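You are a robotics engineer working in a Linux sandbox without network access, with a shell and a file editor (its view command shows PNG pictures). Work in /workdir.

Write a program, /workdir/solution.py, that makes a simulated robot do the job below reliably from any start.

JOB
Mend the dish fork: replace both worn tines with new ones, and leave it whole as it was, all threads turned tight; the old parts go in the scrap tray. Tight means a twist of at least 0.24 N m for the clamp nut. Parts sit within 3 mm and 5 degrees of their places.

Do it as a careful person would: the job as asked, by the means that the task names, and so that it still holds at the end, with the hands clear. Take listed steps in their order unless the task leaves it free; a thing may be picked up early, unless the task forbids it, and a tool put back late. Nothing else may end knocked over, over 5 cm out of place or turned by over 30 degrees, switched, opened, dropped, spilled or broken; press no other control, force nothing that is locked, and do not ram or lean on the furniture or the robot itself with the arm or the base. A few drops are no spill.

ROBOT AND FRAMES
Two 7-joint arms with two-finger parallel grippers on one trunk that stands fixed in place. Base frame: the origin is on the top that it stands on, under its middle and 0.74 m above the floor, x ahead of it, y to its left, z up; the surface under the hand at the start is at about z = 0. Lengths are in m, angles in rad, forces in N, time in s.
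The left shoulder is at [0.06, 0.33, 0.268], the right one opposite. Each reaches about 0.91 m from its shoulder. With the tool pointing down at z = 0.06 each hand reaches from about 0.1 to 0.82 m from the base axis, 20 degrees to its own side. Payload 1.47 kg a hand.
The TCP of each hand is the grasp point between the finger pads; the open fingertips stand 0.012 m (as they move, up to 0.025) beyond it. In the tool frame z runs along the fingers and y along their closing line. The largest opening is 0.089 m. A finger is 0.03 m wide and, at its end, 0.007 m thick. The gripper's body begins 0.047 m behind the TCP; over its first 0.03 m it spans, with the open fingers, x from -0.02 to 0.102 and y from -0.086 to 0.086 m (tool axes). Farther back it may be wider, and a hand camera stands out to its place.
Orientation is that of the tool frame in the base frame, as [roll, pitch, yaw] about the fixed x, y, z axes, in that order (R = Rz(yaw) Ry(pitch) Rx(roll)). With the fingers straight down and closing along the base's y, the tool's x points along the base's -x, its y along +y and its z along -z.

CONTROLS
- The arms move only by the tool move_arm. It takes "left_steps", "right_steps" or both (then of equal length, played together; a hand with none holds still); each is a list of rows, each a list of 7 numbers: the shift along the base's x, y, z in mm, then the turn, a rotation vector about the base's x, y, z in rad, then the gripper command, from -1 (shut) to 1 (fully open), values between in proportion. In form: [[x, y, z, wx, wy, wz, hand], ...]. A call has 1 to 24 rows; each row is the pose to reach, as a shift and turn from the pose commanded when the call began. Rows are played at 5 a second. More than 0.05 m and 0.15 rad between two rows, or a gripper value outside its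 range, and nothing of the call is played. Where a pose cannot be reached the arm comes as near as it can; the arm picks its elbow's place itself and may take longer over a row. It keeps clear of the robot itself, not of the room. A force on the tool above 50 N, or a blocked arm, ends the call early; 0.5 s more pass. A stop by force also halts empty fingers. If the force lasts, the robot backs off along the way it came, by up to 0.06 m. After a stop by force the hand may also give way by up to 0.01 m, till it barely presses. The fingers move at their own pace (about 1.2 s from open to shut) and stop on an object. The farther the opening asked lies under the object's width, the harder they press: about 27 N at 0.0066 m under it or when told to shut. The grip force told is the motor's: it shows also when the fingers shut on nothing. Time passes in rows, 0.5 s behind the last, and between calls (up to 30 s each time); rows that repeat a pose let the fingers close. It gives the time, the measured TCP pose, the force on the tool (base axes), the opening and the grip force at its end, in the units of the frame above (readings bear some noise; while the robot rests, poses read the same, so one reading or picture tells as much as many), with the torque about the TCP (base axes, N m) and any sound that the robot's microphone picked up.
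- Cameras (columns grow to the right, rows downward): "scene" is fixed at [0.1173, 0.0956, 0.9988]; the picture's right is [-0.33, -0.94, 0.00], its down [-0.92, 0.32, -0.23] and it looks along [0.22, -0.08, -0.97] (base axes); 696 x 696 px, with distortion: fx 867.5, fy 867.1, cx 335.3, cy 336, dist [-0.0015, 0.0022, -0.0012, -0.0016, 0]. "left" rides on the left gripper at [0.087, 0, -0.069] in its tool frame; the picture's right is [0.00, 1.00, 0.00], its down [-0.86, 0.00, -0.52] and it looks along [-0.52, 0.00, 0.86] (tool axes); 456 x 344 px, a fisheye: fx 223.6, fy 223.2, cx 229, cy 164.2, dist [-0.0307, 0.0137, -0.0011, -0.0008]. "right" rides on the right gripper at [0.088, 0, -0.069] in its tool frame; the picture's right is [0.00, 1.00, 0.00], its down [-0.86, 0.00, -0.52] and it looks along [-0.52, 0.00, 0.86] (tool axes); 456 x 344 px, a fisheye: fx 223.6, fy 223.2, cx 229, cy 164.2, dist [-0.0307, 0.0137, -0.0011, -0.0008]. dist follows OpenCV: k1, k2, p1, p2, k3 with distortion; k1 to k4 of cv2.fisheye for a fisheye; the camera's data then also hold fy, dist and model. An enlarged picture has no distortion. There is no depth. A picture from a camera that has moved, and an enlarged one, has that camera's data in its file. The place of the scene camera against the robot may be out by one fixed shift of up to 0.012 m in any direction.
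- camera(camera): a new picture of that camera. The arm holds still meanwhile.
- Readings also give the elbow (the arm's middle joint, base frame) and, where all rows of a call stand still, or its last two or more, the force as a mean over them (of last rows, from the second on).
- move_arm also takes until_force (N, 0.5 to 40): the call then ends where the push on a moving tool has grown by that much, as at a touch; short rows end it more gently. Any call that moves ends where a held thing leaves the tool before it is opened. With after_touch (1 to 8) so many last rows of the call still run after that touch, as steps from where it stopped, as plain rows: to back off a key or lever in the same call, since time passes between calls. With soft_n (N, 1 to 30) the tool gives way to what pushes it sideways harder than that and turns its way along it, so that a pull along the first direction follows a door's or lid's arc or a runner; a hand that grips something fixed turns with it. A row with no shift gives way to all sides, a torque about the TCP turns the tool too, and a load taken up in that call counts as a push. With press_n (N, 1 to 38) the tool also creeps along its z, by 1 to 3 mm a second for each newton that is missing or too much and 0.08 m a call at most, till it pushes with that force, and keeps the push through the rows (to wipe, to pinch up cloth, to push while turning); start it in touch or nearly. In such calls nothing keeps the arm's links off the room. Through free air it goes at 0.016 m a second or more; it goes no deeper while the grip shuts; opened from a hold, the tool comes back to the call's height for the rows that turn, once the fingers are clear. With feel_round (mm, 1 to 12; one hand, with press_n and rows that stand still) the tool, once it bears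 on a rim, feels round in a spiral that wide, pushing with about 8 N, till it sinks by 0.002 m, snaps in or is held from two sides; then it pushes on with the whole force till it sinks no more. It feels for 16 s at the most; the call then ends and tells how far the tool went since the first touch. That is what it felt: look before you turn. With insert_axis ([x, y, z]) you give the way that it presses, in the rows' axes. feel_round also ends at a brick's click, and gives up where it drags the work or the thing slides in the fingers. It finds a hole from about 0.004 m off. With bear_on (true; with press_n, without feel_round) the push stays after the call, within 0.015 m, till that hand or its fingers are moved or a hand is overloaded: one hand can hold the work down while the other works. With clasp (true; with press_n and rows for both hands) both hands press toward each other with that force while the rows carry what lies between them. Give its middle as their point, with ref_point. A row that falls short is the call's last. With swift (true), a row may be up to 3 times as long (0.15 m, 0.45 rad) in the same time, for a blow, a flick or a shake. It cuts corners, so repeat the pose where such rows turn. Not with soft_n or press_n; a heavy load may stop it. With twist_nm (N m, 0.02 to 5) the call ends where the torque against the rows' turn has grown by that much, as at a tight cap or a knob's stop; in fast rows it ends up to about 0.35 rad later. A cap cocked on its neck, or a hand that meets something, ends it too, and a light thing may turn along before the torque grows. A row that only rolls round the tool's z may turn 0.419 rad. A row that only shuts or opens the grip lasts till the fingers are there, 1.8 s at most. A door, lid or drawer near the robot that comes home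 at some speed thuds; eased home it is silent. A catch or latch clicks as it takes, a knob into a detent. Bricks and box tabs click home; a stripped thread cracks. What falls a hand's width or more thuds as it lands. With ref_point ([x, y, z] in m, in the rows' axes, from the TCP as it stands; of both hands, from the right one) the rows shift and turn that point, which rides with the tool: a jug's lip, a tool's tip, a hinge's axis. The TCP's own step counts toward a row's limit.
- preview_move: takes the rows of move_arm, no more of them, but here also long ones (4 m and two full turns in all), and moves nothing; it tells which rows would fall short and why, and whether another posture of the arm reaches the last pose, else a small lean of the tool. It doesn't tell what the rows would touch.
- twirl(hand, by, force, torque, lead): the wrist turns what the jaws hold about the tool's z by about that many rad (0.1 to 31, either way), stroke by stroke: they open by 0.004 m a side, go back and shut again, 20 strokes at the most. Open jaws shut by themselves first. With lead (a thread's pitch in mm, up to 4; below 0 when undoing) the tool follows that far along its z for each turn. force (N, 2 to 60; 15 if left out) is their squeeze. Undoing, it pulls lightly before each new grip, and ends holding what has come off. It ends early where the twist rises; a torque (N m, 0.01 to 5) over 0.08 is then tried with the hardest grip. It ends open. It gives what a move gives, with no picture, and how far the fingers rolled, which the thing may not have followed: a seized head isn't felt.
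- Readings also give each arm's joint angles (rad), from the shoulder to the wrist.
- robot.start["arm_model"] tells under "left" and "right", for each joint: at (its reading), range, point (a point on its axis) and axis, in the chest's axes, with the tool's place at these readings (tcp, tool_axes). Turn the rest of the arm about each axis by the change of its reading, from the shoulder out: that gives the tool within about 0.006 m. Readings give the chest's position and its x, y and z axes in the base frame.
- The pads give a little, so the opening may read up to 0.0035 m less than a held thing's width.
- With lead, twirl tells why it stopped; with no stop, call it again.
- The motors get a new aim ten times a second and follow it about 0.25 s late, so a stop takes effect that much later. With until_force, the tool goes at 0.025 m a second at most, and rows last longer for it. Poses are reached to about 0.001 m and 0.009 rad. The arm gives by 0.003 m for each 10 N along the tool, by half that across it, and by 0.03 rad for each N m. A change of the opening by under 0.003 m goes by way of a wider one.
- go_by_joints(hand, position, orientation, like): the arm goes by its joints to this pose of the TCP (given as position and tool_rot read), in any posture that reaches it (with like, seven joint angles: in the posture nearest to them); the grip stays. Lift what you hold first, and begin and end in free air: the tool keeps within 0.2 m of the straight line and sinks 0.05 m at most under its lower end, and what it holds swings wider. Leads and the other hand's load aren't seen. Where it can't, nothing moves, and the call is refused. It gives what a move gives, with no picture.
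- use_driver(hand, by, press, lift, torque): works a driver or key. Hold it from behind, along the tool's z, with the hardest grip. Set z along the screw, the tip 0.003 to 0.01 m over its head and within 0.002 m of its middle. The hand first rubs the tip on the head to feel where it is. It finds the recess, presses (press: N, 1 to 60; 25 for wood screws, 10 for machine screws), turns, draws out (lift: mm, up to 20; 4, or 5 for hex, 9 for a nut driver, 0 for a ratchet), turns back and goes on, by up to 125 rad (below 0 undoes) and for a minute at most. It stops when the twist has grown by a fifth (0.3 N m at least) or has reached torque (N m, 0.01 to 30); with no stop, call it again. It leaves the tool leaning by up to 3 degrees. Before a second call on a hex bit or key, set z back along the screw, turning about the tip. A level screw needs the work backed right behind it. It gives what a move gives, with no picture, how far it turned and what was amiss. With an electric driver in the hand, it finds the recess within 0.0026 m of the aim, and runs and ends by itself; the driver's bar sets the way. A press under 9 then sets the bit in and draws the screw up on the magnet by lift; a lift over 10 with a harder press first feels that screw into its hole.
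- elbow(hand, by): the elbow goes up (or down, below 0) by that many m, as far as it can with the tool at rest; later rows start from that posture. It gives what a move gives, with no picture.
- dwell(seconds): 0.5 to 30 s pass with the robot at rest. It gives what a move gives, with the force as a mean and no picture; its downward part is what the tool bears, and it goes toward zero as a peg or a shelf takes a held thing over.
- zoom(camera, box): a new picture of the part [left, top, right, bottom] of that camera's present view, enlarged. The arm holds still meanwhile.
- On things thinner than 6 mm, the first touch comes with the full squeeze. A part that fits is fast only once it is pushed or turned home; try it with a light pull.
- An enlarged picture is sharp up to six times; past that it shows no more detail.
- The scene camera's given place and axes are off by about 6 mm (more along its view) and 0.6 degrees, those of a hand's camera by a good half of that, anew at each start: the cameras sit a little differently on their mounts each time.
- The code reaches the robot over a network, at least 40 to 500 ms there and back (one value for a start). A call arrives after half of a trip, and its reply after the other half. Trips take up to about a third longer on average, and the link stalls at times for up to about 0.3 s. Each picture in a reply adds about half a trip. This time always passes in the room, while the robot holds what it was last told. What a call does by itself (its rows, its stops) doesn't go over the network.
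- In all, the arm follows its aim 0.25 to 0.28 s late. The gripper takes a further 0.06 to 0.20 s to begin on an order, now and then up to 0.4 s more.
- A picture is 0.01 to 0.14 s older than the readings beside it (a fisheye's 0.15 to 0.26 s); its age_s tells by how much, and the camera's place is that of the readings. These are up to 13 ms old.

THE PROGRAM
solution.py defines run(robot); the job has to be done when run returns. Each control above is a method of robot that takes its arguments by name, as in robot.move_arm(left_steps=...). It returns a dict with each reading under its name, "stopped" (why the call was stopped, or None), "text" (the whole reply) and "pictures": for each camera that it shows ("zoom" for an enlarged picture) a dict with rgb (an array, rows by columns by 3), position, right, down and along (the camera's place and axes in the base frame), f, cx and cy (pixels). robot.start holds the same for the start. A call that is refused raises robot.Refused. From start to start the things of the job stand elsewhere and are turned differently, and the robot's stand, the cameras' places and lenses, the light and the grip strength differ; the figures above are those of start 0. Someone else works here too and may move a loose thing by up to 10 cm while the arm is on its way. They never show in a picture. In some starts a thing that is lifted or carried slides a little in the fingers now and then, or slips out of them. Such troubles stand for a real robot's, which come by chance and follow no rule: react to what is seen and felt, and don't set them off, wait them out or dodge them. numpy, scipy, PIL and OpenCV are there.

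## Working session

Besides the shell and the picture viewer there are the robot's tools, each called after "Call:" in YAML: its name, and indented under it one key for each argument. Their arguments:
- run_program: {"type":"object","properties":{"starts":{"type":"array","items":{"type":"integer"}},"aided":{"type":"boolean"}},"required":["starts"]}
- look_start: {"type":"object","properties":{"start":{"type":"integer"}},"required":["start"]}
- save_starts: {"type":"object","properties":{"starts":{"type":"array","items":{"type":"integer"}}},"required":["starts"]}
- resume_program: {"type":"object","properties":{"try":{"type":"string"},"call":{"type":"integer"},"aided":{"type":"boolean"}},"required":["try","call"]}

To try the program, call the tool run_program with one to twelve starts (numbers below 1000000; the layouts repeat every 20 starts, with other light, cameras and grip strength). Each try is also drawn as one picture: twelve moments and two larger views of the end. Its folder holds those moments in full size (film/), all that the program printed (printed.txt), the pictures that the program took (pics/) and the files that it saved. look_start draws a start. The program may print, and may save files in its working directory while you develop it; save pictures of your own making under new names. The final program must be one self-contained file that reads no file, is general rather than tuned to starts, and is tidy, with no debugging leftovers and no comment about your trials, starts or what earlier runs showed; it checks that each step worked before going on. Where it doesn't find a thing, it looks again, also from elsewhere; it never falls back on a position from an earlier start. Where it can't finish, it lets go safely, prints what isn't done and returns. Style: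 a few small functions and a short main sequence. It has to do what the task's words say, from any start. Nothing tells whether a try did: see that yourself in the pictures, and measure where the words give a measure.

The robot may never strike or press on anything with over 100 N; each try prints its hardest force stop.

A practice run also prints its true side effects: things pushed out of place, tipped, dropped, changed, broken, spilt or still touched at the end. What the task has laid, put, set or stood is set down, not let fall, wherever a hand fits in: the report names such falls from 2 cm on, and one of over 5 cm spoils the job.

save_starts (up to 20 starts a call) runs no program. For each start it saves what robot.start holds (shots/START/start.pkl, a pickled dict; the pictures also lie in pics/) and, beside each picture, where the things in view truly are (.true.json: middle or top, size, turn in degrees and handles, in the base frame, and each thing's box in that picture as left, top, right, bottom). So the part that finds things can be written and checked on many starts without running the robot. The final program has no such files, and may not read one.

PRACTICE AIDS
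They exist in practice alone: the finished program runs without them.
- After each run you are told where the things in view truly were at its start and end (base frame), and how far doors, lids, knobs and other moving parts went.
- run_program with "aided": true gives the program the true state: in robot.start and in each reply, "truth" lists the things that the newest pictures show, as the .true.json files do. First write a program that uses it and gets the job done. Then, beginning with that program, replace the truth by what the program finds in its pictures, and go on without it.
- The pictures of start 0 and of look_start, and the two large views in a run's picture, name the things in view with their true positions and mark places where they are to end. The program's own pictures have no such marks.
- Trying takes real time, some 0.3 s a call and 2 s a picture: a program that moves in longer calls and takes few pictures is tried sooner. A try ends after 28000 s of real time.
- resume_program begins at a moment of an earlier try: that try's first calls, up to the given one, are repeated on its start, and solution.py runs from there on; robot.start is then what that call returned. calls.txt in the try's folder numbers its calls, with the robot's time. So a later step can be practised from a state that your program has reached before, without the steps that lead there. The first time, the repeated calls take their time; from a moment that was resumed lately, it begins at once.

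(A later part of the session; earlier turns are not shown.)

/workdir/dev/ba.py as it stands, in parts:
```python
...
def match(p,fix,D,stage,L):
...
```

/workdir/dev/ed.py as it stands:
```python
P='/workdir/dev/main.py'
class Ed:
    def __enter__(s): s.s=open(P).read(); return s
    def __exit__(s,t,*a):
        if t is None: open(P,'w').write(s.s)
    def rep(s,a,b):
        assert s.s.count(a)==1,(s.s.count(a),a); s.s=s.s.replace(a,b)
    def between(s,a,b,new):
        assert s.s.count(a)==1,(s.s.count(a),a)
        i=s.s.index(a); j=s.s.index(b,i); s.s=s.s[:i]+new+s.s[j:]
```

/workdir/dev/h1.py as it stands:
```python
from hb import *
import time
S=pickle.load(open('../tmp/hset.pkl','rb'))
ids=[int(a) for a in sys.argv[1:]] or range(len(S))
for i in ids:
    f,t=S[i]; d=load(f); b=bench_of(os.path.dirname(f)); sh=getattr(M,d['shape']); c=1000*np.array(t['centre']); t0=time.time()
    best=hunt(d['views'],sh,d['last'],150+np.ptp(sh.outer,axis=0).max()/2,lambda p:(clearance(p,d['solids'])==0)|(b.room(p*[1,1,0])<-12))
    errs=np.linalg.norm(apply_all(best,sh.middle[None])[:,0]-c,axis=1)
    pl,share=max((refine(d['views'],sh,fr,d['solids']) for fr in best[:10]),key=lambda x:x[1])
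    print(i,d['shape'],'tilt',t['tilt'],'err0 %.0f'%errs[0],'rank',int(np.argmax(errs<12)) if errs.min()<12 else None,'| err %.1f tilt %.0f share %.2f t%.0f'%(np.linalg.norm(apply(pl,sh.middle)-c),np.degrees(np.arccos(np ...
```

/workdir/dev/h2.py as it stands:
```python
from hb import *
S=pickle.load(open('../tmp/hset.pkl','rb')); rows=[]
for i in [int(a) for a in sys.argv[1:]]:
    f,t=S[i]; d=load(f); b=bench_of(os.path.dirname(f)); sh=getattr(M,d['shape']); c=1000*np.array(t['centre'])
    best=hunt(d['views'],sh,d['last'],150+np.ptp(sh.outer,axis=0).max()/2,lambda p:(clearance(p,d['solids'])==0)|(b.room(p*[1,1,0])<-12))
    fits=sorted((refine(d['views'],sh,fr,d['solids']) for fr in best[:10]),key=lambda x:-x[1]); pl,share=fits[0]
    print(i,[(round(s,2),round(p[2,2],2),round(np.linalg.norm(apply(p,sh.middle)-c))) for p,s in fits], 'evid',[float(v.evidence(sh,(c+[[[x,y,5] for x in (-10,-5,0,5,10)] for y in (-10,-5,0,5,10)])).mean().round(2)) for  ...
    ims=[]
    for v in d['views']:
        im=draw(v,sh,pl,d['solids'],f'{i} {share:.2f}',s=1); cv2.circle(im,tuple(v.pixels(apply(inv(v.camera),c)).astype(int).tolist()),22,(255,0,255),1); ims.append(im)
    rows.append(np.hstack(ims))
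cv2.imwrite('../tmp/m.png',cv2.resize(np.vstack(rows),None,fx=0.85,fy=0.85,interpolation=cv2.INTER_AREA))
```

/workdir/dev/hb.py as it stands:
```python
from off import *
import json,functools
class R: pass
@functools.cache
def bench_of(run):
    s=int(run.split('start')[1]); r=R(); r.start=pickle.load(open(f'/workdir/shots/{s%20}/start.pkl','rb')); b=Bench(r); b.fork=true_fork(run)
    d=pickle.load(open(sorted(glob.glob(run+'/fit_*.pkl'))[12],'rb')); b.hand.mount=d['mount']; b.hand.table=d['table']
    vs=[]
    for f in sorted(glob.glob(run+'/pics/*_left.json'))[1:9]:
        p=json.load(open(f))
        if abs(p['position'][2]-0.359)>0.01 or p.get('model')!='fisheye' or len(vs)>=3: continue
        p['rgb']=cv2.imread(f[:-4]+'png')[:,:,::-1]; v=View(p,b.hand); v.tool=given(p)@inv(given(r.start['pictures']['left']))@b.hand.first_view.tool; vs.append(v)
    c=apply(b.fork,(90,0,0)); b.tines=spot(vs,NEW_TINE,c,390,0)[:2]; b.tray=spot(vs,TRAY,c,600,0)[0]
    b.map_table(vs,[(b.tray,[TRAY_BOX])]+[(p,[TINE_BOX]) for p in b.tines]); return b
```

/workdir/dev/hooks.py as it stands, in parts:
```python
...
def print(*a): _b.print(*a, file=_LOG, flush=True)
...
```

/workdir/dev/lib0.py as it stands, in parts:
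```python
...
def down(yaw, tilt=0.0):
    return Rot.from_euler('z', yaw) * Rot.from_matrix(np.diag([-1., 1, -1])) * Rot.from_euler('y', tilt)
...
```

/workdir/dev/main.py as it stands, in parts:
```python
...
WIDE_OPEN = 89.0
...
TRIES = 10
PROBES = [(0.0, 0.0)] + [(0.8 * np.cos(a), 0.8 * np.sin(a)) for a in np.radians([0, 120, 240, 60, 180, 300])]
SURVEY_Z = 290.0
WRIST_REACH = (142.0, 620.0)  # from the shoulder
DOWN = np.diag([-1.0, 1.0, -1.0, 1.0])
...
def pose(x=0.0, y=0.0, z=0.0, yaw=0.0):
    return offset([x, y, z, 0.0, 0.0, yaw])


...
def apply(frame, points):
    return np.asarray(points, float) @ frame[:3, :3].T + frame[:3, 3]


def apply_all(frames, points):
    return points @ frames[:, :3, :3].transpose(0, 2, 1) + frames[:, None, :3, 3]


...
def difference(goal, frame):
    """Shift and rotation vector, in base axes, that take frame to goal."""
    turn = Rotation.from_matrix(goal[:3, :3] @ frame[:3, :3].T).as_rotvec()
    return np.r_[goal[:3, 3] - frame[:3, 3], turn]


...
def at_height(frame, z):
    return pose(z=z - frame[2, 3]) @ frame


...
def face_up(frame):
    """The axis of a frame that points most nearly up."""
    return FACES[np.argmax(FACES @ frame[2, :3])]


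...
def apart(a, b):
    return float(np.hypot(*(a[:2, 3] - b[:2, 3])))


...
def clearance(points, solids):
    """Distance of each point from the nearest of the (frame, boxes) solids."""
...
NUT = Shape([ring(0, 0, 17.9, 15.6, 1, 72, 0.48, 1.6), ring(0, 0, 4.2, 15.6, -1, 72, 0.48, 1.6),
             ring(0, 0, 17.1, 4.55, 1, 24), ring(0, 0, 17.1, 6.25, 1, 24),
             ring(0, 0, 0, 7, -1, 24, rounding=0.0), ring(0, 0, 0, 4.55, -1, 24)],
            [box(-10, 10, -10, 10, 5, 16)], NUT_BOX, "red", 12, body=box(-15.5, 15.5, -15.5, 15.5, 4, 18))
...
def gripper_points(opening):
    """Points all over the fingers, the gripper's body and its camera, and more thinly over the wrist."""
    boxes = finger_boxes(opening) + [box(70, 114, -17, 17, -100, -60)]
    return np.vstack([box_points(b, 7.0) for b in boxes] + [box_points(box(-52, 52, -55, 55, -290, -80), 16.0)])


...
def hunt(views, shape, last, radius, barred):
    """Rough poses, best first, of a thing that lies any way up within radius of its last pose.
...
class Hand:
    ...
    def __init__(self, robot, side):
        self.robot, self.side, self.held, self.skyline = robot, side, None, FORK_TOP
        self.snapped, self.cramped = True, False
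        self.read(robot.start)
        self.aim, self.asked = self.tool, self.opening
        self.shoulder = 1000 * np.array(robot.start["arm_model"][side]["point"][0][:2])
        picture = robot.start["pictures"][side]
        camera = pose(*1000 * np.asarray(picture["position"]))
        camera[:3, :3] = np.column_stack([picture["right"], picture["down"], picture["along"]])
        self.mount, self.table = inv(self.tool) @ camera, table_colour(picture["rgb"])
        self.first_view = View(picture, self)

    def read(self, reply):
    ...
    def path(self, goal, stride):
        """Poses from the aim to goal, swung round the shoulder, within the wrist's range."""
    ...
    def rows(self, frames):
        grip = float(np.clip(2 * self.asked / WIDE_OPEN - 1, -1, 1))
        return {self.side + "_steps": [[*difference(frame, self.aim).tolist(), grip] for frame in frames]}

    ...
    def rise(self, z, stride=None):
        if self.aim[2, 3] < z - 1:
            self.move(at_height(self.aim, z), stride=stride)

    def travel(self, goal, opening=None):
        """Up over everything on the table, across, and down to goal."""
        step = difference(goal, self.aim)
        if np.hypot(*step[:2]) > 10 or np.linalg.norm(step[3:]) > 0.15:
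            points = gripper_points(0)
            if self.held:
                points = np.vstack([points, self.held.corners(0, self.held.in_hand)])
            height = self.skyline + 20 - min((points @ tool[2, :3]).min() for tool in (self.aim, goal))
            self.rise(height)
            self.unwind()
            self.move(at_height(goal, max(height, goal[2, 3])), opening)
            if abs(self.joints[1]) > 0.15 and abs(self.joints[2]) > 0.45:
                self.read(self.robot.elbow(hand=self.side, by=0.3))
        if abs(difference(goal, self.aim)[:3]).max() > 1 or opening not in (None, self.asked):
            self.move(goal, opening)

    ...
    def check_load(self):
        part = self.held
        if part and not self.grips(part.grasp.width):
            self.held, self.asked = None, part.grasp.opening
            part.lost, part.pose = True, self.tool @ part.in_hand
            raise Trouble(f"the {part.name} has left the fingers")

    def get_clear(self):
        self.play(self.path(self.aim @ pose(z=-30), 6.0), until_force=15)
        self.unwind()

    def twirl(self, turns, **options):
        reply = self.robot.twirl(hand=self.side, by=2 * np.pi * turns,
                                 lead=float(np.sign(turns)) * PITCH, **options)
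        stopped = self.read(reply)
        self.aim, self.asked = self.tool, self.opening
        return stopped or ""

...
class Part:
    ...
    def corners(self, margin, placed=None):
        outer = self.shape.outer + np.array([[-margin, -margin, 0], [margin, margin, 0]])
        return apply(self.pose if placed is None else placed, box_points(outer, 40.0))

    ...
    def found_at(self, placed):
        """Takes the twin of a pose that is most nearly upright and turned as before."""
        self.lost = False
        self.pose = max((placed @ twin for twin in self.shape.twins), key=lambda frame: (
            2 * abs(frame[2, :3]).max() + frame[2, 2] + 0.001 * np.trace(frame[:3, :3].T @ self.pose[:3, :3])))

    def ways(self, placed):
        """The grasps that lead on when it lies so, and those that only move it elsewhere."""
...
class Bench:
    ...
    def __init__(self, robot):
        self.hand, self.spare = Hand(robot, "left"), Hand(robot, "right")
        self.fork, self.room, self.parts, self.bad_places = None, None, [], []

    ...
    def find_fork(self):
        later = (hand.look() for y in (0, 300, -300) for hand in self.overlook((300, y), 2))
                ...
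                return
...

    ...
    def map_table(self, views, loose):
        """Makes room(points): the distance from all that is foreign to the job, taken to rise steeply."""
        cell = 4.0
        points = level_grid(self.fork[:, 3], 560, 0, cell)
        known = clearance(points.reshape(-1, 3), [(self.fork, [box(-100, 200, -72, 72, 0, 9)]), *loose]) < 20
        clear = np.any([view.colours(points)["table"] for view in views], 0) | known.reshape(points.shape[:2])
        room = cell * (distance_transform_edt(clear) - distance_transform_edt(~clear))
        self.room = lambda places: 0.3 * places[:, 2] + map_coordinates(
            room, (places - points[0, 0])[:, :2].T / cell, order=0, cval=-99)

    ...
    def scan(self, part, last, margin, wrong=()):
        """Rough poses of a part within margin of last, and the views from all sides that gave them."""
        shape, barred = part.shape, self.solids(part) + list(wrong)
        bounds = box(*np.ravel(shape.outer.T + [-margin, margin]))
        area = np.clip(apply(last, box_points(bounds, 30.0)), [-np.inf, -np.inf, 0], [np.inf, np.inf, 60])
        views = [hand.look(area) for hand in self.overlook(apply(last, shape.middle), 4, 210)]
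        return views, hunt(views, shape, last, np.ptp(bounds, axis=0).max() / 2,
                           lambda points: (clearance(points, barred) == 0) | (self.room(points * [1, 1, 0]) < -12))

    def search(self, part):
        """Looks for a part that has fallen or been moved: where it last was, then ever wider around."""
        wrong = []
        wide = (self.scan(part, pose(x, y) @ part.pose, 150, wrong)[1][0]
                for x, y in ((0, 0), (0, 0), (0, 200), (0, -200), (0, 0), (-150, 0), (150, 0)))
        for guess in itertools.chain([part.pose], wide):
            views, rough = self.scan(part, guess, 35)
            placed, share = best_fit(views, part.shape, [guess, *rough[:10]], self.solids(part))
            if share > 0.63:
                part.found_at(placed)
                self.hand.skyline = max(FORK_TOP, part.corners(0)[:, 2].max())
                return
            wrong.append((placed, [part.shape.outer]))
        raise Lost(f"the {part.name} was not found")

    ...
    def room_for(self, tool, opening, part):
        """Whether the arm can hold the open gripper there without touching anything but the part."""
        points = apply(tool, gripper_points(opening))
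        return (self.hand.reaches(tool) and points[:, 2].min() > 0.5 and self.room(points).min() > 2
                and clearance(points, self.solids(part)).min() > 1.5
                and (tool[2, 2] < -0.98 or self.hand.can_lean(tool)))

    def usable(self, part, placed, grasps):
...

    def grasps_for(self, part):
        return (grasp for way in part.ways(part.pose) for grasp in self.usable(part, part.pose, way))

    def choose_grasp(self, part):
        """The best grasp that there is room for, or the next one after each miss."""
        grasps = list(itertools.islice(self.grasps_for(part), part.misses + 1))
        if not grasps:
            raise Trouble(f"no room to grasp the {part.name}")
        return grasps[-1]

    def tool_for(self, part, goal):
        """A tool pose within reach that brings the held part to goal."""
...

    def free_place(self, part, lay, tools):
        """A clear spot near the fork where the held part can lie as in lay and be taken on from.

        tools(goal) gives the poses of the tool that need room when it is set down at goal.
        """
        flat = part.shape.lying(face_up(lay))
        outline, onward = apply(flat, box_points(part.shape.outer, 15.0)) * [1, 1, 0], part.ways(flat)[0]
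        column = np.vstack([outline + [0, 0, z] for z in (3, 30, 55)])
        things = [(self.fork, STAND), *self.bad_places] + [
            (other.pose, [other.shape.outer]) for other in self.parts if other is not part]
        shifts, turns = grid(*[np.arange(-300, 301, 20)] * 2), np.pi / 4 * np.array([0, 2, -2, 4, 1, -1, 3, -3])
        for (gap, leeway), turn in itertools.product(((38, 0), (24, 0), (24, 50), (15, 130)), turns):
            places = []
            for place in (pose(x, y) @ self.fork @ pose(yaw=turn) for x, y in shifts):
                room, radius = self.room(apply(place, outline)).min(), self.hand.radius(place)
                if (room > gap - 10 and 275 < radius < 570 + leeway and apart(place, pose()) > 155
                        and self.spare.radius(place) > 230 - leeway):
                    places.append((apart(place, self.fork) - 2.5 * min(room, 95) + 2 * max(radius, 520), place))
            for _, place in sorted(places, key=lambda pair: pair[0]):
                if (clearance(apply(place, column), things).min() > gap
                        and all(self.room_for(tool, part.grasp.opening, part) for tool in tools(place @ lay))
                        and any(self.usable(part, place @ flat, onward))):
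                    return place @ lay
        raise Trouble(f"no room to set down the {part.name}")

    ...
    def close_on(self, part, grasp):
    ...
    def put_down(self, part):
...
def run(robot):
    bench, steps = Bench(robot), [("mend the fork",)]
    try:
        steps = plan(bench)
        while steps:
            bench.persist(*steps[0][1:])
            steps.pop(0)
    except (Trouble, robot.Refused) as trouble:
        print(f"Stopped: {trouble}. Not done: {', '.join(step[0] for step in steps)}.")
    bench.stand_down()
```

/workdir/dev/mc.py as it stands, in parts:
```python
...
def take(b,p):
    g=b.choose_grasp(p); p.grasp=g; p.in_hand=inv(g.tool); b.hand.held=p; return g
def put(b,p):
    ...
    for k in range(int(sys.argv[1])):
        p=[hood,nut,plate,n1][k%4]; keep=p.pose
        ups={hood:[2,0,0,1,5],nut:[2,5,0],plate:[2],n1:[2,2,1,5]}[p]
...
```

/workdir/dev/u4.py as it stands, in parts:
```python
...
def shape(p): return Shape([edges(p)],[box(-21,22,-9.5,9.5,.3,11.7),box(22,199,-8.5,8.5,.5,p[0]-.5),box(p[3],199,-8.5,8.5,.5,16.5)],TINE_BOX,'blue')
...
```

View /workdir/runs/029_start435/film.png

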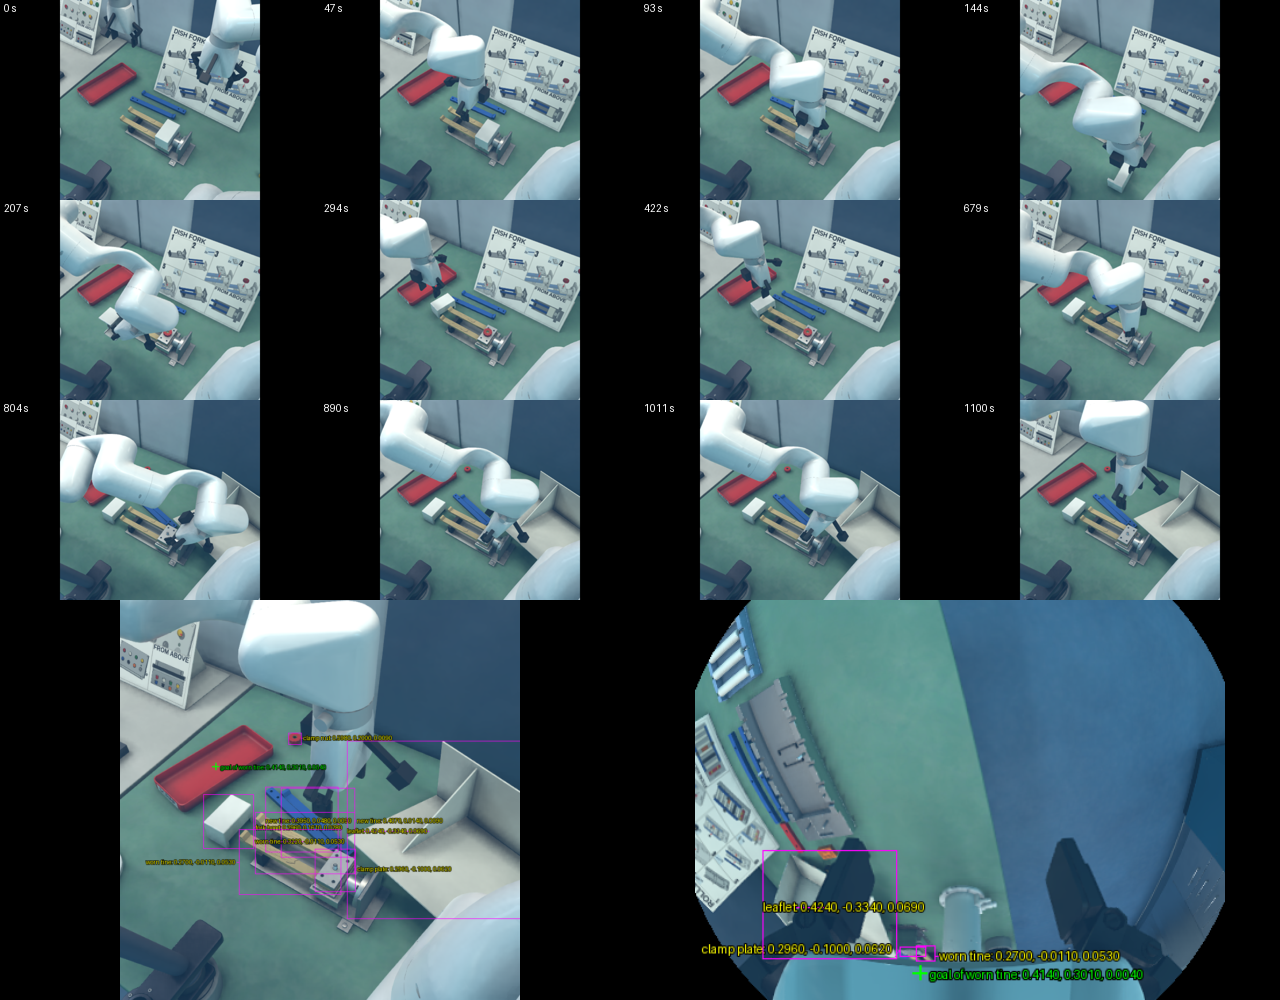

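```bash
cd /workdir; ls -d runs/02[4-9]_* | sed 's/runs\///' | awk -F'start' '{l=$2%20; a[l]=$0} END{for(i=0;i<20;i++) printf "%s ", a[i]}' > /tmp/lay.txt; cat /tmp/lay.txt; echo; cd dev; OMP_NUM_THREADS=1 timeout 550 python mc.py 0 $(cat /tmp/lay.txt); df -h /workdir | tail -1
```

```text
029_start420 029_start421 029_start422 029_start423 027_start404 027_start405 029_start426 029_start427 027_start408 029_start429 027_start410 029_start431 027_start412 027_start413 029_start434 029_start435 027_start416 027_start417 029_start438 029_start439 
029_start420 [([156.0, -80.0], 421), ([176.0, 20.0], 331), ([496.0, 40.0], 524)] 8s
029_start421 [([156.0, -80.0], 421), ([176.0, 20.0], 331), ([156.0, -160.0], 499)] 10s
029_start422 [([156.0, -80.0], 421), ([416.0, -40.0], 513), ([156.0, 20.0], 325)] 2s
029_start423 [([156.0, -80.0], 421), ([176.0, 20.0], 331), ([296.0, 180.0], 280)] 4s
027_start404 [([296.0, -80.0], 473), ([176.0, -20.0], 369), ([156.0, -120.0], 460)] 2s
027_start405 [([296.0, -80.0], 473), ([176.0, -20.0], 369), ([156.0, -120.0], 460)] 2s
029_start426 [([156.0, -80.0], 421), ([176.0, 20.0], 331), ([156.0, -160.0], 499)] 9s
029_start427 [([236.0, -180.0], 540), ([436.0, -20.0], 514), ([336.0, 260.0], 285)] 2s
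027_start408 [([296.0, 20.0], 390), ([196.0, 60.0], 302), ([216.0, -80.0], 439)] 2s
029_start429 [([436.0, -30.0], 521), ([176.0, -50.0], 397), ([436.0, 70.0], 457)] 2s
027_start410 [([156.0, -120.0], 460), ([196.0, -20.0], 375), ([316.0, 160.0], 307)] 20s
029_start431 [([156.0, -80.0], 421), ([176.0, 20.0], 331), ([156.0, -160.0], 499)] 10s
027_start412 [([156.0, -80.0], 421), ([176.0, 20.0], 331), ([156.0, -160.0], 499)] 10s
027_start413 [([236.0, -180.0], 540), ([176.0, 0.0], 350), ([136.0, -80.0], 417)] 2s
029_start434 [([296.0, -80.0], 473), ([416.0, -20.0], 499), ([336.0, 360.0], 278)] 2s
029_start435 [([156.0, -80.0], 421), ([176.0, 20.0], 331), ([296.0, 160.0], 291)] 2s
027_start416 [([296.0, -80.0], 473), ([196.0, -40.0], 394), ([336.0, 360.0], 278)] 2s
027_start417 [([296.0, 20.0], 390), ([176.0, 80.0], 276), ([436.0, -20.0], 514)] 2s
029_start438 [([156.0, -80.0], 421), ([176.0, 20.0], 331), ([296.0, 160.0], 291)] 2s
029_start439 [([156.0, -80.0], 421), ([176.0, 20.0], 331), ([436.0, 200.0], 398)] 6s
[]
/dev/vda        252G  7.7G   74G  10% /
```

```bash
cd /workdir/dev; cp main.py main_v7.py; cat > /tmp/sweep.py <<'E'
from hb import *
import re
pts=np.vstack([gripper_points(0),gripper_points(WIDE_OPEN)])
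for run in sys.argv[1:]:
    b=bench_of('../runs/'+run); h=b.hand; prev=None; out=[]; n=0; on=False
    for l in open('../runs/'+run+'/log.txt'):
        if l.startswith('set_aside'): on=True
        m=re.match(r'\s+#(\d+) \d+s (\w+) l \[(.*?)\] rot (\S+) (\S+) (\S+) .* q (\[.*?\])',l)
        if not m: continue
        T=pose(*map(float,m[3].split())); T[:3,:3]=Rotation.from_euler('xyz',[float(m[4])+np.pi,float(m[5]),float(m[6])]).as_matrix()
        if on and prev is not None and m[2]=='move' and T[2,3]>110 and prev[0][2,3]>110 and (apart(T,prev[0])>10):
            h.aim,h.joints=prev
            fr=np.array(h.path(T,35.0)); c=b.room(apply_all(fr,pts).reshape(-1,3)).reshape(len(fr),-1).min(1); n+=1
            out.append((round(float(c.min())),int(m[1]),prev[0][:3,3].round().astype(int).tolist(),T[:3,3].round().astype(int).tolist(),round(float(min(c[0],c[-1])))))
        prev=(T,json.loads(m[7]))
    out.sort(); print(run,n,'neg',sum(o[0]<0 for o in out),'<15:',sum(o[0]<15 for o in out),*out[:2],flush=True)
E
OMP_NUM_THREADS=1 PYTHONPATH=. timeout 550 python /tmp/sweep.py $(cat /tmp/lay.txt) $(cd ../runs; ls -d 026_*) | tr -d ',' 
```

```text
Traceback (most recent call last):
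  File "/tmp/sweep.py", line 1, in <module>
    from hb import *
  File "/workdir/dev/hb.py", line 1, in <module>
    from off import *
  File "/workdir/dev/off.py", line 2, in <module>
    import numpy as np, cv2, os
ModuleNotFoundError: No module named 'cv2'
```

```bash
cd /workdir/dev; echo "PP=$PYTHONPATH"; cp /tmp/sweep.py sweep.py; OMP_NUM_THREADS=1 timeout 550 python sweep.py $(cat /tmp/lay.txt) $(cd ../runs; ls -d 026_*) | tr -d ',' 
```

```text
029_start420 65 neg 0 <15: 0 (101 131 [260 160 210] [300 222 209] 101) (101 208 [260 161 210] [299 220 210] 101)
029_start421 70 neg 2 <15: 2 (-18 107 [402 300 211] [319 379 211] -18) (-18 109 [319 379 211] [380 259 209] -18)
029_start422 64 neg 0 <15: 1 (3 194 [470 56 137] [464 90 139] 24) (20 190 [270 -30 138] [470 57 138] 20)
029_start423 69 neg 2 <15: 2 (-18 151 [320 260 208] [319 360 209] -18) (-18 153 [319 360 209] [280 180 209] -18)
027_start404 65 neg 0 <15: 0 (22 223 [267 514 141] [262 533 140] 22) (29 171 [495 108 139] [378 -94 138] 37)
027_start405 54 neg 0 <15: 1 (13 229 [270 170 138] [460 232 138] 13) (36 233 [459 231 138] [419 180 210] 36)
029_start426 67 neg 0 <15: 1 (12 334 [463 26 138] [452 65 140] 33) (28 330 [270 -29 139] [465 26 138] 28)
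029_start427 48 neg 0 <15: 0 (40 290 [296 -1 138] [436 -22 138] 40) (41 74 [295 1 143] [436 -20 143] 41)
027_start408 52 neg 0 <15: 0 (34 133 [320 272 141] [257 591 142] 34) (37 148 [248 597 141] [270 270 139] 37)
029_start429 43 neg 0 <15: 0 (35 308 [276 -6 350] [436 -30 139] 35) (48 30 [296 -49 167] [436 -29 166] 48)
027_start410 49 neg 0 <15: 4 (5 321 [476 180 138] [356 -47 138] 40) (9 197 [455 109 138] [475 179 139] 13)
029_start431 59 neg 0 <15: 0 (75 132 [192 89 174] [160 60 209] 75) (77 76 [200 -100 210] [161 20 210] 77)
027_start412 91 neg 4 <15: 4 (-43 279 [400 441 210] [321 499 210] -43) (-43 281 [321 499 210] [401 400 210] -43)
027_start413 48 neg 0 <15: 0 (20 209 [270 71 138] [465 95 139] 20) (26 171 [270 71 141] [378 437 141] 26)
029_start434 62 neg 0 <15: 0 (18 99 [452 -40 136] [441 -41 119] 18) (21 66 [301 -201 212] [260 -137 139] 21)
029_start435 79 neg 2 <15: 2 (-62 244 [598 200 138] [297 -99 138] 4) (-44 230 [297 -102 143] [598 201 143] 29)
027_start416 51 neg 0 <15: 1 (8 287 [461 198 138] [462 212 138] 8) (16 282 [270 170 138] [453 195 137] 16)
027_start417 79 neg 0 <15: 2 (8 367 [473 393 138] [476 352 137] 8) (13 363 [270 349 139] [473 392 139] 13)
029_start438 63 neg 0 <15: 1 (8 354 [447 311 138] [384 -102 140] 60) (24 377 [446 -3 140] [446 34 138] 45)
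029_start439 27 neg 2 <15: 2 (-18 101 [400 280 209] [339 360 209] -18) (-18 103 [339 360 209] [380 239 209] -18)
026_start302 23 neg 0 <15: 1 (0 155 [471 56 140] [464 90 138] 21) (16 151 [271 -29 137] [470 55 137] 16)
026_start306 29 neg 0 <15: 1 (11 151 [463 25 138] [452 65 138] 33) (28 147 [270 -44 139] [464 25 138] 28)
026_start307 20 neg 0 <15: 0 (39 196 [296 0 138] [436 -19 138] 39) (44 155 [270 71 138] [445 135 137] 44)
026_start308 29 neg 0 <15: 0 (28 110 [257 587 141] [248 596 141] 28) (34 107 [322 271 141] [257 587 140] 34)
026_start309 20 neg 0 <15: 0 (42 210 [296 -51 156] [435 -30 138] 42) (47 32 [295 -50 168] [436 -29 168] 47)
026_start310 28 neg 0 <15: 4 (5 86 [456 109 139] [478 179 138] 9) (5 99 [480 174 140] [368 8 139] 29)
026_start311 23 neg 0 <15: 2 (6 128 [466 278 137] [401 -52 139] 68) (13 156 [462 46 138] [462 70 138] 13)
026_start314 26 neg 0 <15: 0 (22 98 [360 519 142] [363 532 141] 22) (33 95 [322 170 142] [360 520 142] 33)
026_start315 26 neg 0 <15: 2 (4 166 [458 1 138] [458 120 138] 4) (8 162 [269 -30 139] [458 2 136] 8)
026_start317 24 neg 0 <15: 3 (9 176 [474 395 138] [478 366 138] 9) (14 172 [466 388 138] [474 396 139] 14)
026_start318 31 neg 0 <15: 1 (11 140 [446 310 137] [384 -100 138] 32) (23 128 [270 -30 140] [447 311 142] 23)
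026_start319 23 neg 0 <15: 1 (5 180 [269 -30 139] [464 20 142] 5) (38 139 [272 -30 140] [344 335 140] 38)
```

```bash
cd /workdir/dev; cat > p1.py <<'E'
from ed import Ed
with Ed() as e:
    e.rep('''SURVEY_Z = 290.0
''','''SURVEY_Z = 290.0        # over all that stands on the table
''')
    e.rep('''        self.snapped, self.cramped = True, False
''','''        self.snapped, self.cramped, self.room = True, False, None
''')
    e.between('''    def travel(self, goal, opening=None):''','''            self.rise(height)''','''    def outline(self):
        """Points all over the gripper, shut and open, and over what it holds, in the tool's frame."""
        load = [self.held.corners(0, self.held.in_hand)] if self.held else []
        return np.vstack([gripper_points(0), gripper_points(WIDE_OPEN), *load])

    def height_over(self, level, goal):
        """The height at which the hand clears a level, turned as it is now or as in goal."""
        return level - min((self.outline() @ tool[2, :3]).min() for tool in (self.aim, goal))

    def way_is_free(self, goal):
        """Whether the hand can cross to goal just over the parts and pass all else that stands about."""
        height = max(self.height_over(self.skyline + 20, goal), min(self.aim[2, 3], goal[2, 3]))
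        frames = np.array([at_height(frame, height) for frame in self.path(goal, 35.0)])
        return self.room is None or self.room(apply_all(frames, self.outline()).reshape(-1, 3)).min() > 0

    def travel(self, goal, opening=None):
        """Up over everything on the way, across, and down to goal."""
        step = difference(goal, self.aim)
        if np.hypot(*step[:2]) > 10 or np.linalg.norm(step[3:]) > 0.15:
            height = self.height_over(self.skyline + 20 if self.way_is_free(goal) else SURVEY_Z, goal)
''')
    e.rep('''        self.fork, self.room, self.parts, self.bad_places = None, None, [], []''','''        self.fork, self.parts, self.bad_places = None, [], []''')
    e.rep('''        """Makes room(points): the distance from all that is foreign to the job, taken to rise steeply."""''',
          '''        """Gives the hand room(points): the distance from all that is foreign to the job, taken to rise steeply."""''')
    e.rep('''        self.room = lambda places: 0.3''','''        self.hand.room = lambda places: 0.3''')
    e.rep('''        return views, hunt(views, shape, last, np.ptp(bounds, axis=0).max() / 2,
                           lambda points: (clearance(points, barred) == 0) | (self.room(points * [1, 1, 0]) < -12))''',
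'''        return views, hunt(views, shape, last, np.ptp(bounds, axis=0).max() / 2, lambda points: (
            (clearance(points, barred) == 0) | (self.hand.room(points * [1, 1, 0]) < -12)))''')
    e.rep('''points[:, 2].min() > 0.5 and self.room(points).min() > 2''','''points[:, 2].min() > 0.5 and self.hand.room(points).min() > 2''')
    e.rep('''room, radius = self.room(apply(place, outline)).min()''','''room, radius = self.hand.room(apply(place, outline)).min()''')
    e.rep('''                        and any(self.usable(part, place @ flat, onward))):''','''                        and any(self.usable(part, place @ flat, onward))
                        and (leeway or self.hand.way_is_free(self.tool_for(part, place @ lay)))):''')
    e.rep('''                part.found_at(placed)
''','''                part.found_at(placed)
                alike = [part.pose @ twin for twin in part.shape.twins[:3] if abs(part.pose[2, 2]) > 0.95]
                part.pose = next((frame for frame in alike if any(self.grasps_at(part, frame))), part.pose)
''')
    e.rep('''    def grasps_for(self, part):
        return (grasp for way in part.ways(part.pose) for grasp in self.usable(part, part.pose, way))
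''','''    def grasps_at(self, part, placed):
        return (grasp for way in part.ways(placed) for grasp in self.usable(part, placed, way))

    def grasps_for(self, part):
        return self.grasps_at(part, part.pose)
''')
    e.rep('''    except (Trouble, robot.Refused) as trouble:''','''    except Exception as trouble:''')
E
python p1.py; grep -n "\.room" main.py | cut -c1-100; grep -n "b\.room\|bench\.room" *.py | cut -c1-80 | head
```

```text
591:        self.snapped, self.cramped, self.room = True, False, None
723:        return self.room is None or self.room(apply_all(frames, self.outline()).reshape(-1, 3)).
975:        self.hand.room = lambda places: 0.3 * places[:, 2] + map_coordinates(
997:            (clearance(points, barred) == 0) | (self.hand.room(points * [1, 1, 0]) < -12)))
1021:        return (self.hand.reaches(tool) and points[:, 2].min() > 0.5 and self.hand.room(points)
1030:            if (after is None or after[:, 2].min() > 0.5) and self.room_for(placed @ grasp.tool
1065:                room, radius = self.hand.room(apply(place, outline)).min(), self.hand.radius(pl
1071:                        and all(self.room_for(tool, part.grasp.opening, part) for tool in tools
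h1.py:7:    best=hunt(d['views'],sh,d['last'],150+np.ptp(sh.outer,axis=0).max()/
h2.py:5:    best=hunt(d['views'],sh,d['last'],150+np.ptp(sh.outer,axis=0).max()/
h2.py:7:    print(i,[(round(s,2),round(p[2,2],2),round(np.linalg.norm(apply(p,sh
mc.py:23:            if clearance(pts,b.solids(p)+[(tray.pose,[TRAY_BOX])]).min(
sweep.py:13:            fr=np.array(h.path(T,35.0)); c=b.room(apply_all(fr,pts).
t2.py:12:cv2.imwrite('../tmp/a.png',cv2.resize(np.array([[b.room(np.array([[x,y,
```

```bash
cd /workdir/dev; cat > p1.py <<'E'
from ed import Ed
with Ed() as e:
    e.rep('''                alike = [part.pose @ twin for twin in part.shape.twins[:3] if abs(part.pose[2, 2]) > 0.95]
                part.pose = next((frame for frame in alike if any(self.grasps_at(part, frame))), part.pose)
''','''                if part.shape is NUT and face_up(part.pose)[2]:
                    alike = (part.pose @ twin for twin in NUT.twins[:3])
                    part.pose = next((frame for frame in alike if any(self.grasps_for(part, frame))), part.pose)
''')
    e.between('''    def grasps_at(self, part, placed):''','''    def choose_grasp(''','''    def grasps_for(self, part, placed=None):
        placed = part.pose if placed is None else placed
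        return (grasp for way in part.ways(placed) for grasp in self.usable(part, placed, way))

''')
E
python p1.py; sed -i 's/b\.room/b.hand.room/' mc.py sweep.py t2.py h1.py h2.py
sed -i 's/    g=b.choose_grasp(p); p.grasp=g; p.in_hand=inv(g.tool); b.hand.held=p; return g/    if p.shape is NUT and face_up(p.pose)[2]: p.pose=next((f for f in (p.pose@t for t in NUT.twins[:3]) if any(b.grasps_for(p,f))),p.pose)\n    g=b.choose_grasp(p); p.grasp=g; p.in_hand=inv(g.tool); b.hand.held=p; b.hand.aim=pose(z=28)@p.pose@g.tool; b.hand.joints=[0]*6+[wrap(heading(b.hand.aim)-b.hand.bearing(b.hand.aim))]; return g/' mc.py
(OMP_NUM_THREADS=1 timeout 550 python mc.py 0 $(cut -d' ' -f1-10 /tmp/lay.txt) > /tmp/a.txt &  OMP_NUM_THREADS=1 timeout 550 python mc.py 0 $(cut -d' ' -f11-20 /tmp/lay.txt) > /tmp/b.txt; wait); cat /tmp/a.txt /tmp/b.txt | tr -d ',' | sed 's/\.0//g'
```

```text
029_start420 [([156 -80] 421) ([176 20] 331) ([496 40] 524)] 8s
029_start421 [([156 -80] 421) ([176 20] 331) ([156 -160] 499)] 11s
029_start422 [([156 -80] 421) ([416 -40] 513) ([156 20] 325)] 2s
029_start423 [([156 -80] 421) ([176 20] 331) ([296 180] 280)] 4s
027_start404 [([296 -80] 473) ([176 -20] 369) ([156 -120] 460)] 2s
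027_start405 [([296 -80] 473) ([176 -20] 369) ([156 -120] 460)] 2s
029_start426 [([156 -80] 421) ([176 20] 331) ([156 -160] 499)] 12s
029_start427 [([236 -180] 540) ([436 -20] 514) ([336 260] 285)] 2s
027_start408 [([296 20] 390) ([196 60] 302) ([216 -80] 439)] 2s
029_start429 [([436 -30] 521) ([176 -50] 397) ([436 70] 457)] 2s
[]
027_start410 [([156 -120] 460) ([196 -20] 375) ([316 160] 307)] 19s
029_start431 [([156 -80] 421) ([176 20] 331) ([156 -160] 499)] 11s
027_start412 [([156 -80] 421) ([176 20] 331) ([156 -160] 499)] 11s
027_start413 [([236 -180] 540) ([176 0] 350) ([136 -80] 417)] 2s
029_start434 [([296 -80] 473) ([416 -20] 499) ([336 360] 278)] 2s
029_start435 [([156 -80] 421) ([176 20] 331) ([296 160] 291)] 2s
027_start416 [([296 -80] 473) ([196 -40] 394) ([336 360] 278)] 2s
027_start417 [([296 20] 390) ([176 80] 276) ([436 -20] 514)] 2s
029_start438 [([156 -80] 421) ([176 20] 331) ([296 160] 291)] 2s
029_start439 [([156 -80] 421) ([176 20] 331) ([436 200] 398)] 5s
[]
```

```bash
cd /workdir/dev; sed -i 's/p=\[hood,nut,plate,n1\]\[k%4\]/p=[hood,nut,plate,n1][int(os.environ.get("ONLY",k%4))]/' mc.py; (ONLY=1 OMP_NUM_THREADS=1 timeout 560 python mc.py 20 029_start420 029_start423 029_start427 029_start434 > /tmp/a.txt &  ONLY=1 OMP_NUM_THREADS=1 timeout 560 python mc.py 20 029_start421 029_start429 027_start410 027_start417 > /tmp/b.txt; wait); cat /tmp/a.txt /tmp/b.txt | tr -d ',' | sed 's/\.0//g; s/\. / /g; s/  */ /g'
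```

```text
029_start420 [([156 -80] 421) ([176 20] 331) ([496 40] 524)] 8s
 no room to grasp the nut step 0 up [0 0 1.] [202 -95 9.] rel [ 5 94 9.] yaw 45 gap 4
029_start423 [([156 -80] 421) ([176 20] 331) ([296 180] 280)] 5s
 no room to grasp the nut step 0 up [0 0 1.] [180 -69 9.] rel [ 31 116 9.] yaw 163 gap 4
 no room to grasp the nut step 0 up [0 0 1.] [182 -46 9.] rel [ 54 114 9.] yaw -132 gap 4
 no room to grasp the nut step 0 up [-0 -0 -1.] [177 -49 9.] rel [ 51 119 9.] yaw -22 gap 4
029_start427 [([236 -180] 540) ([436 -20] 514) ([336 260] 285)] 2s
029_start434 [([296 -80] 473) ([416 -20] 499) ([336 360] 278)] 2s
 no room to grasp the nut step 0 up [1 0 0.] [346 -22 16.] rel [-122 -50 16.] yaw 116 gap 12
[(('nut' 'fail') 5) (('nut' 'ok') 75)]
029_start421 [([156 -80] 421) ([176 20] 331) ([156 -160] 499)] 12s
 no room to grasp the nut step 0 up [0 0 1.] [202 -95 9.] rel [ 5 94 9.] yaw 45 gap 4
029_start429 [([436 -30] 521) ([176 -50] 397) ([436 70] 457)] 3s
027_start410 [([156 -120] 460) ([196 -20] 375) ([316 160] 307)] 20s
 no room to grasp the nut step 0 up [-0 -0 -1.] [181 -91 9.] rel [ 9 115 9.] yaw -131 gap 4
 no room to grasp the nut step 0 up [-0 -0 -1.] [ 144 -131 9.] rel [-31 152 9.] yaw 119 gap 4
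 no room to grasp the nut step 0 up [0 0 1.] [ 155 -105 9.] rel [ -5 141 9.] yaw -121 gap 4
 no room to grasp the nut step 0 up [-0 -0 -1.] [ 200 -106 9.] rel [-6 96 9.] yaw -108 gap 4
 no room to grasp the nut step 0 up [-0 -1 -0.] [ 227 -114 16.] rel [-14 69 16.] yaw -20 gap 6
027_start417 [([296 20] 390) ([176 80] 276) ([436 -20] 514)] 2s
[(('nut' 'fail') 6) (('nut' 'ok') 74)]
```

```bash
cd /workdir/dev; cat > p1.py <<'E'
from ed import Ed
with Ed() as e:
    e.rep('''                if attempt == TRIES - 1 or isinstance(trouble, Lost):
                    raise
''','''                if attempt == TRIES - 1 or isinstance(trouble, Lost):
                    raise
                print(f"Trying again, as {trouble}.")
''')
E
python p1.py; awk 'length>120{print FILENAME": "FNR": "length}' main.py; python - <<'E'
import ast,re,collections
src=open('/workdir/dev/main.py').read(); t=ast.parse(src)
names=[n.name for n in ast.walk(t) if isinstance(n,(ast.FunctionDef,ast.ClassDef))]+[x.id for n in t.body if isinstance(n,ast.Assign) for tg in n.targets for x in ast.walk(tg) if isinstance(x,ast.Name)]
print([n for n in names if len(re.findall(r'\b'+n+r'\b',src))<2])
print(sorted([(n.end_lineno-n.lineno+1,n.name) for n in ast.walk(t) if isinstance(n,ast.FunctionDef)])[-8:])
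E
head -c 900 ../runs/026_start306/calls.txt; ls ../runs/026_start306 | grep -v "^fit_\|^hunt\|^trouble"; cat ../runs/026_start306/printed.txt | head
```

```text
['run']
[(18, 'path'), (22, 'spot'), (22, 'ways'), (25, 'free_place'), (25, 'hunt'), (25, 'set_down'), (26, 'plan'), (35, 'align')]
1 1.3 s move_arm
2 5.2 s move_arm
3 8.8 s go_by_joints
4 15.0 s move_arm
5 15.3 s zoom
6 21.4 s move_arm
7 21.8 s zoom
8 26.0 s move_arm
9 26.4 s zoom
10 33.9 s move_arm
11 35.2 s move_arm
12 35.8 s zoom
13 39.8 s move_arm
14 40.2 s zoom
15 45.6 s move_arm
16 46.0 s zoom
17 54.1 s move_arm
18 56.9 s move_arm
19 57.3 s camera
20 65.0 s move_arm
21 65.4 s camera
22 73.2 s move_arm
23 73.6 s camera
24 80.4 s move_arm
25 80.7 s zoom
26 84.1 s move_arm
27 85.4 s move_arm
28 87.3 s move_arm
29 89.2 s move_arm
30 92.0 s move_arm
31 94.5 s move_arm
32 97.2 s move_arm
33 99.1 s move_arm
34 99.5 s zoom
35 102.3 s move_arm
36 104.9 s move_arm
37 106.7 s move_arm
38 108.8 s move_arm
39 109.3 s zoom
40 111.5 s move_arm
41 114.4 s move_arm
42 114.8 s zoom
43 118.4 s move_arm
44 119.7 s move_arm
45 121.1 s move_arm
46 122.4 s move_arm
47 123.8 s move_arm
48 125.8 s move_arm
49 127.1 s move_arm
50 128.4calls.txt
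film
film.png
log.txt
pics
printed.txt
solution.py
```

```bash
cd /workdir/dev; cat > p1.py <<'E'
from ed import Ed
docs={
 '    def rows(self, frames):\n':'The arguments of move_arm that lead through the poses.',
 '    def check_load(self):\n':'Notices when a held part has slipped out.',
 '    def get_clear(self):\n':'Backs away from whatever went wrong.',
 '    def twirl(self, turns, **options):\n':'Turns the nut along its thread; gives the reason if it stopped early.',
 '    def find_fork(self):\n':'Finds the fork in the first pictures, or else in new ones from over the table.',
 '    def usable(self, part, placed, grasps):\n':'Those grasps that there is room for, both in taking the part and in setting it down.',
 '    def close_on(self, part, grasp):\n':'Goes in along the fingers and closes them; checks that the part is between them.',
 '    def put_down(self, part):\n':'Sets the held part on a free spot of the table.',
 'def tine(name, shape, placed):\n':'A tine, grasped near its middle with the camera toward either end.',
}
with Ed() as e:
    for k,v in docs.items():
        ind=' '*(len(k)-len(k.lstrip())+4)
        e.rep(k,k+f'{ind}"""{v}"""\n')
E
python p1.py; awk 'length>120{print FILENAME": "FNR": "length}' main.py; cp main.py ../solution.py; cp main.py main_v8.py; cd ..; python -c "import solution"
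```

```text
(no output)
```

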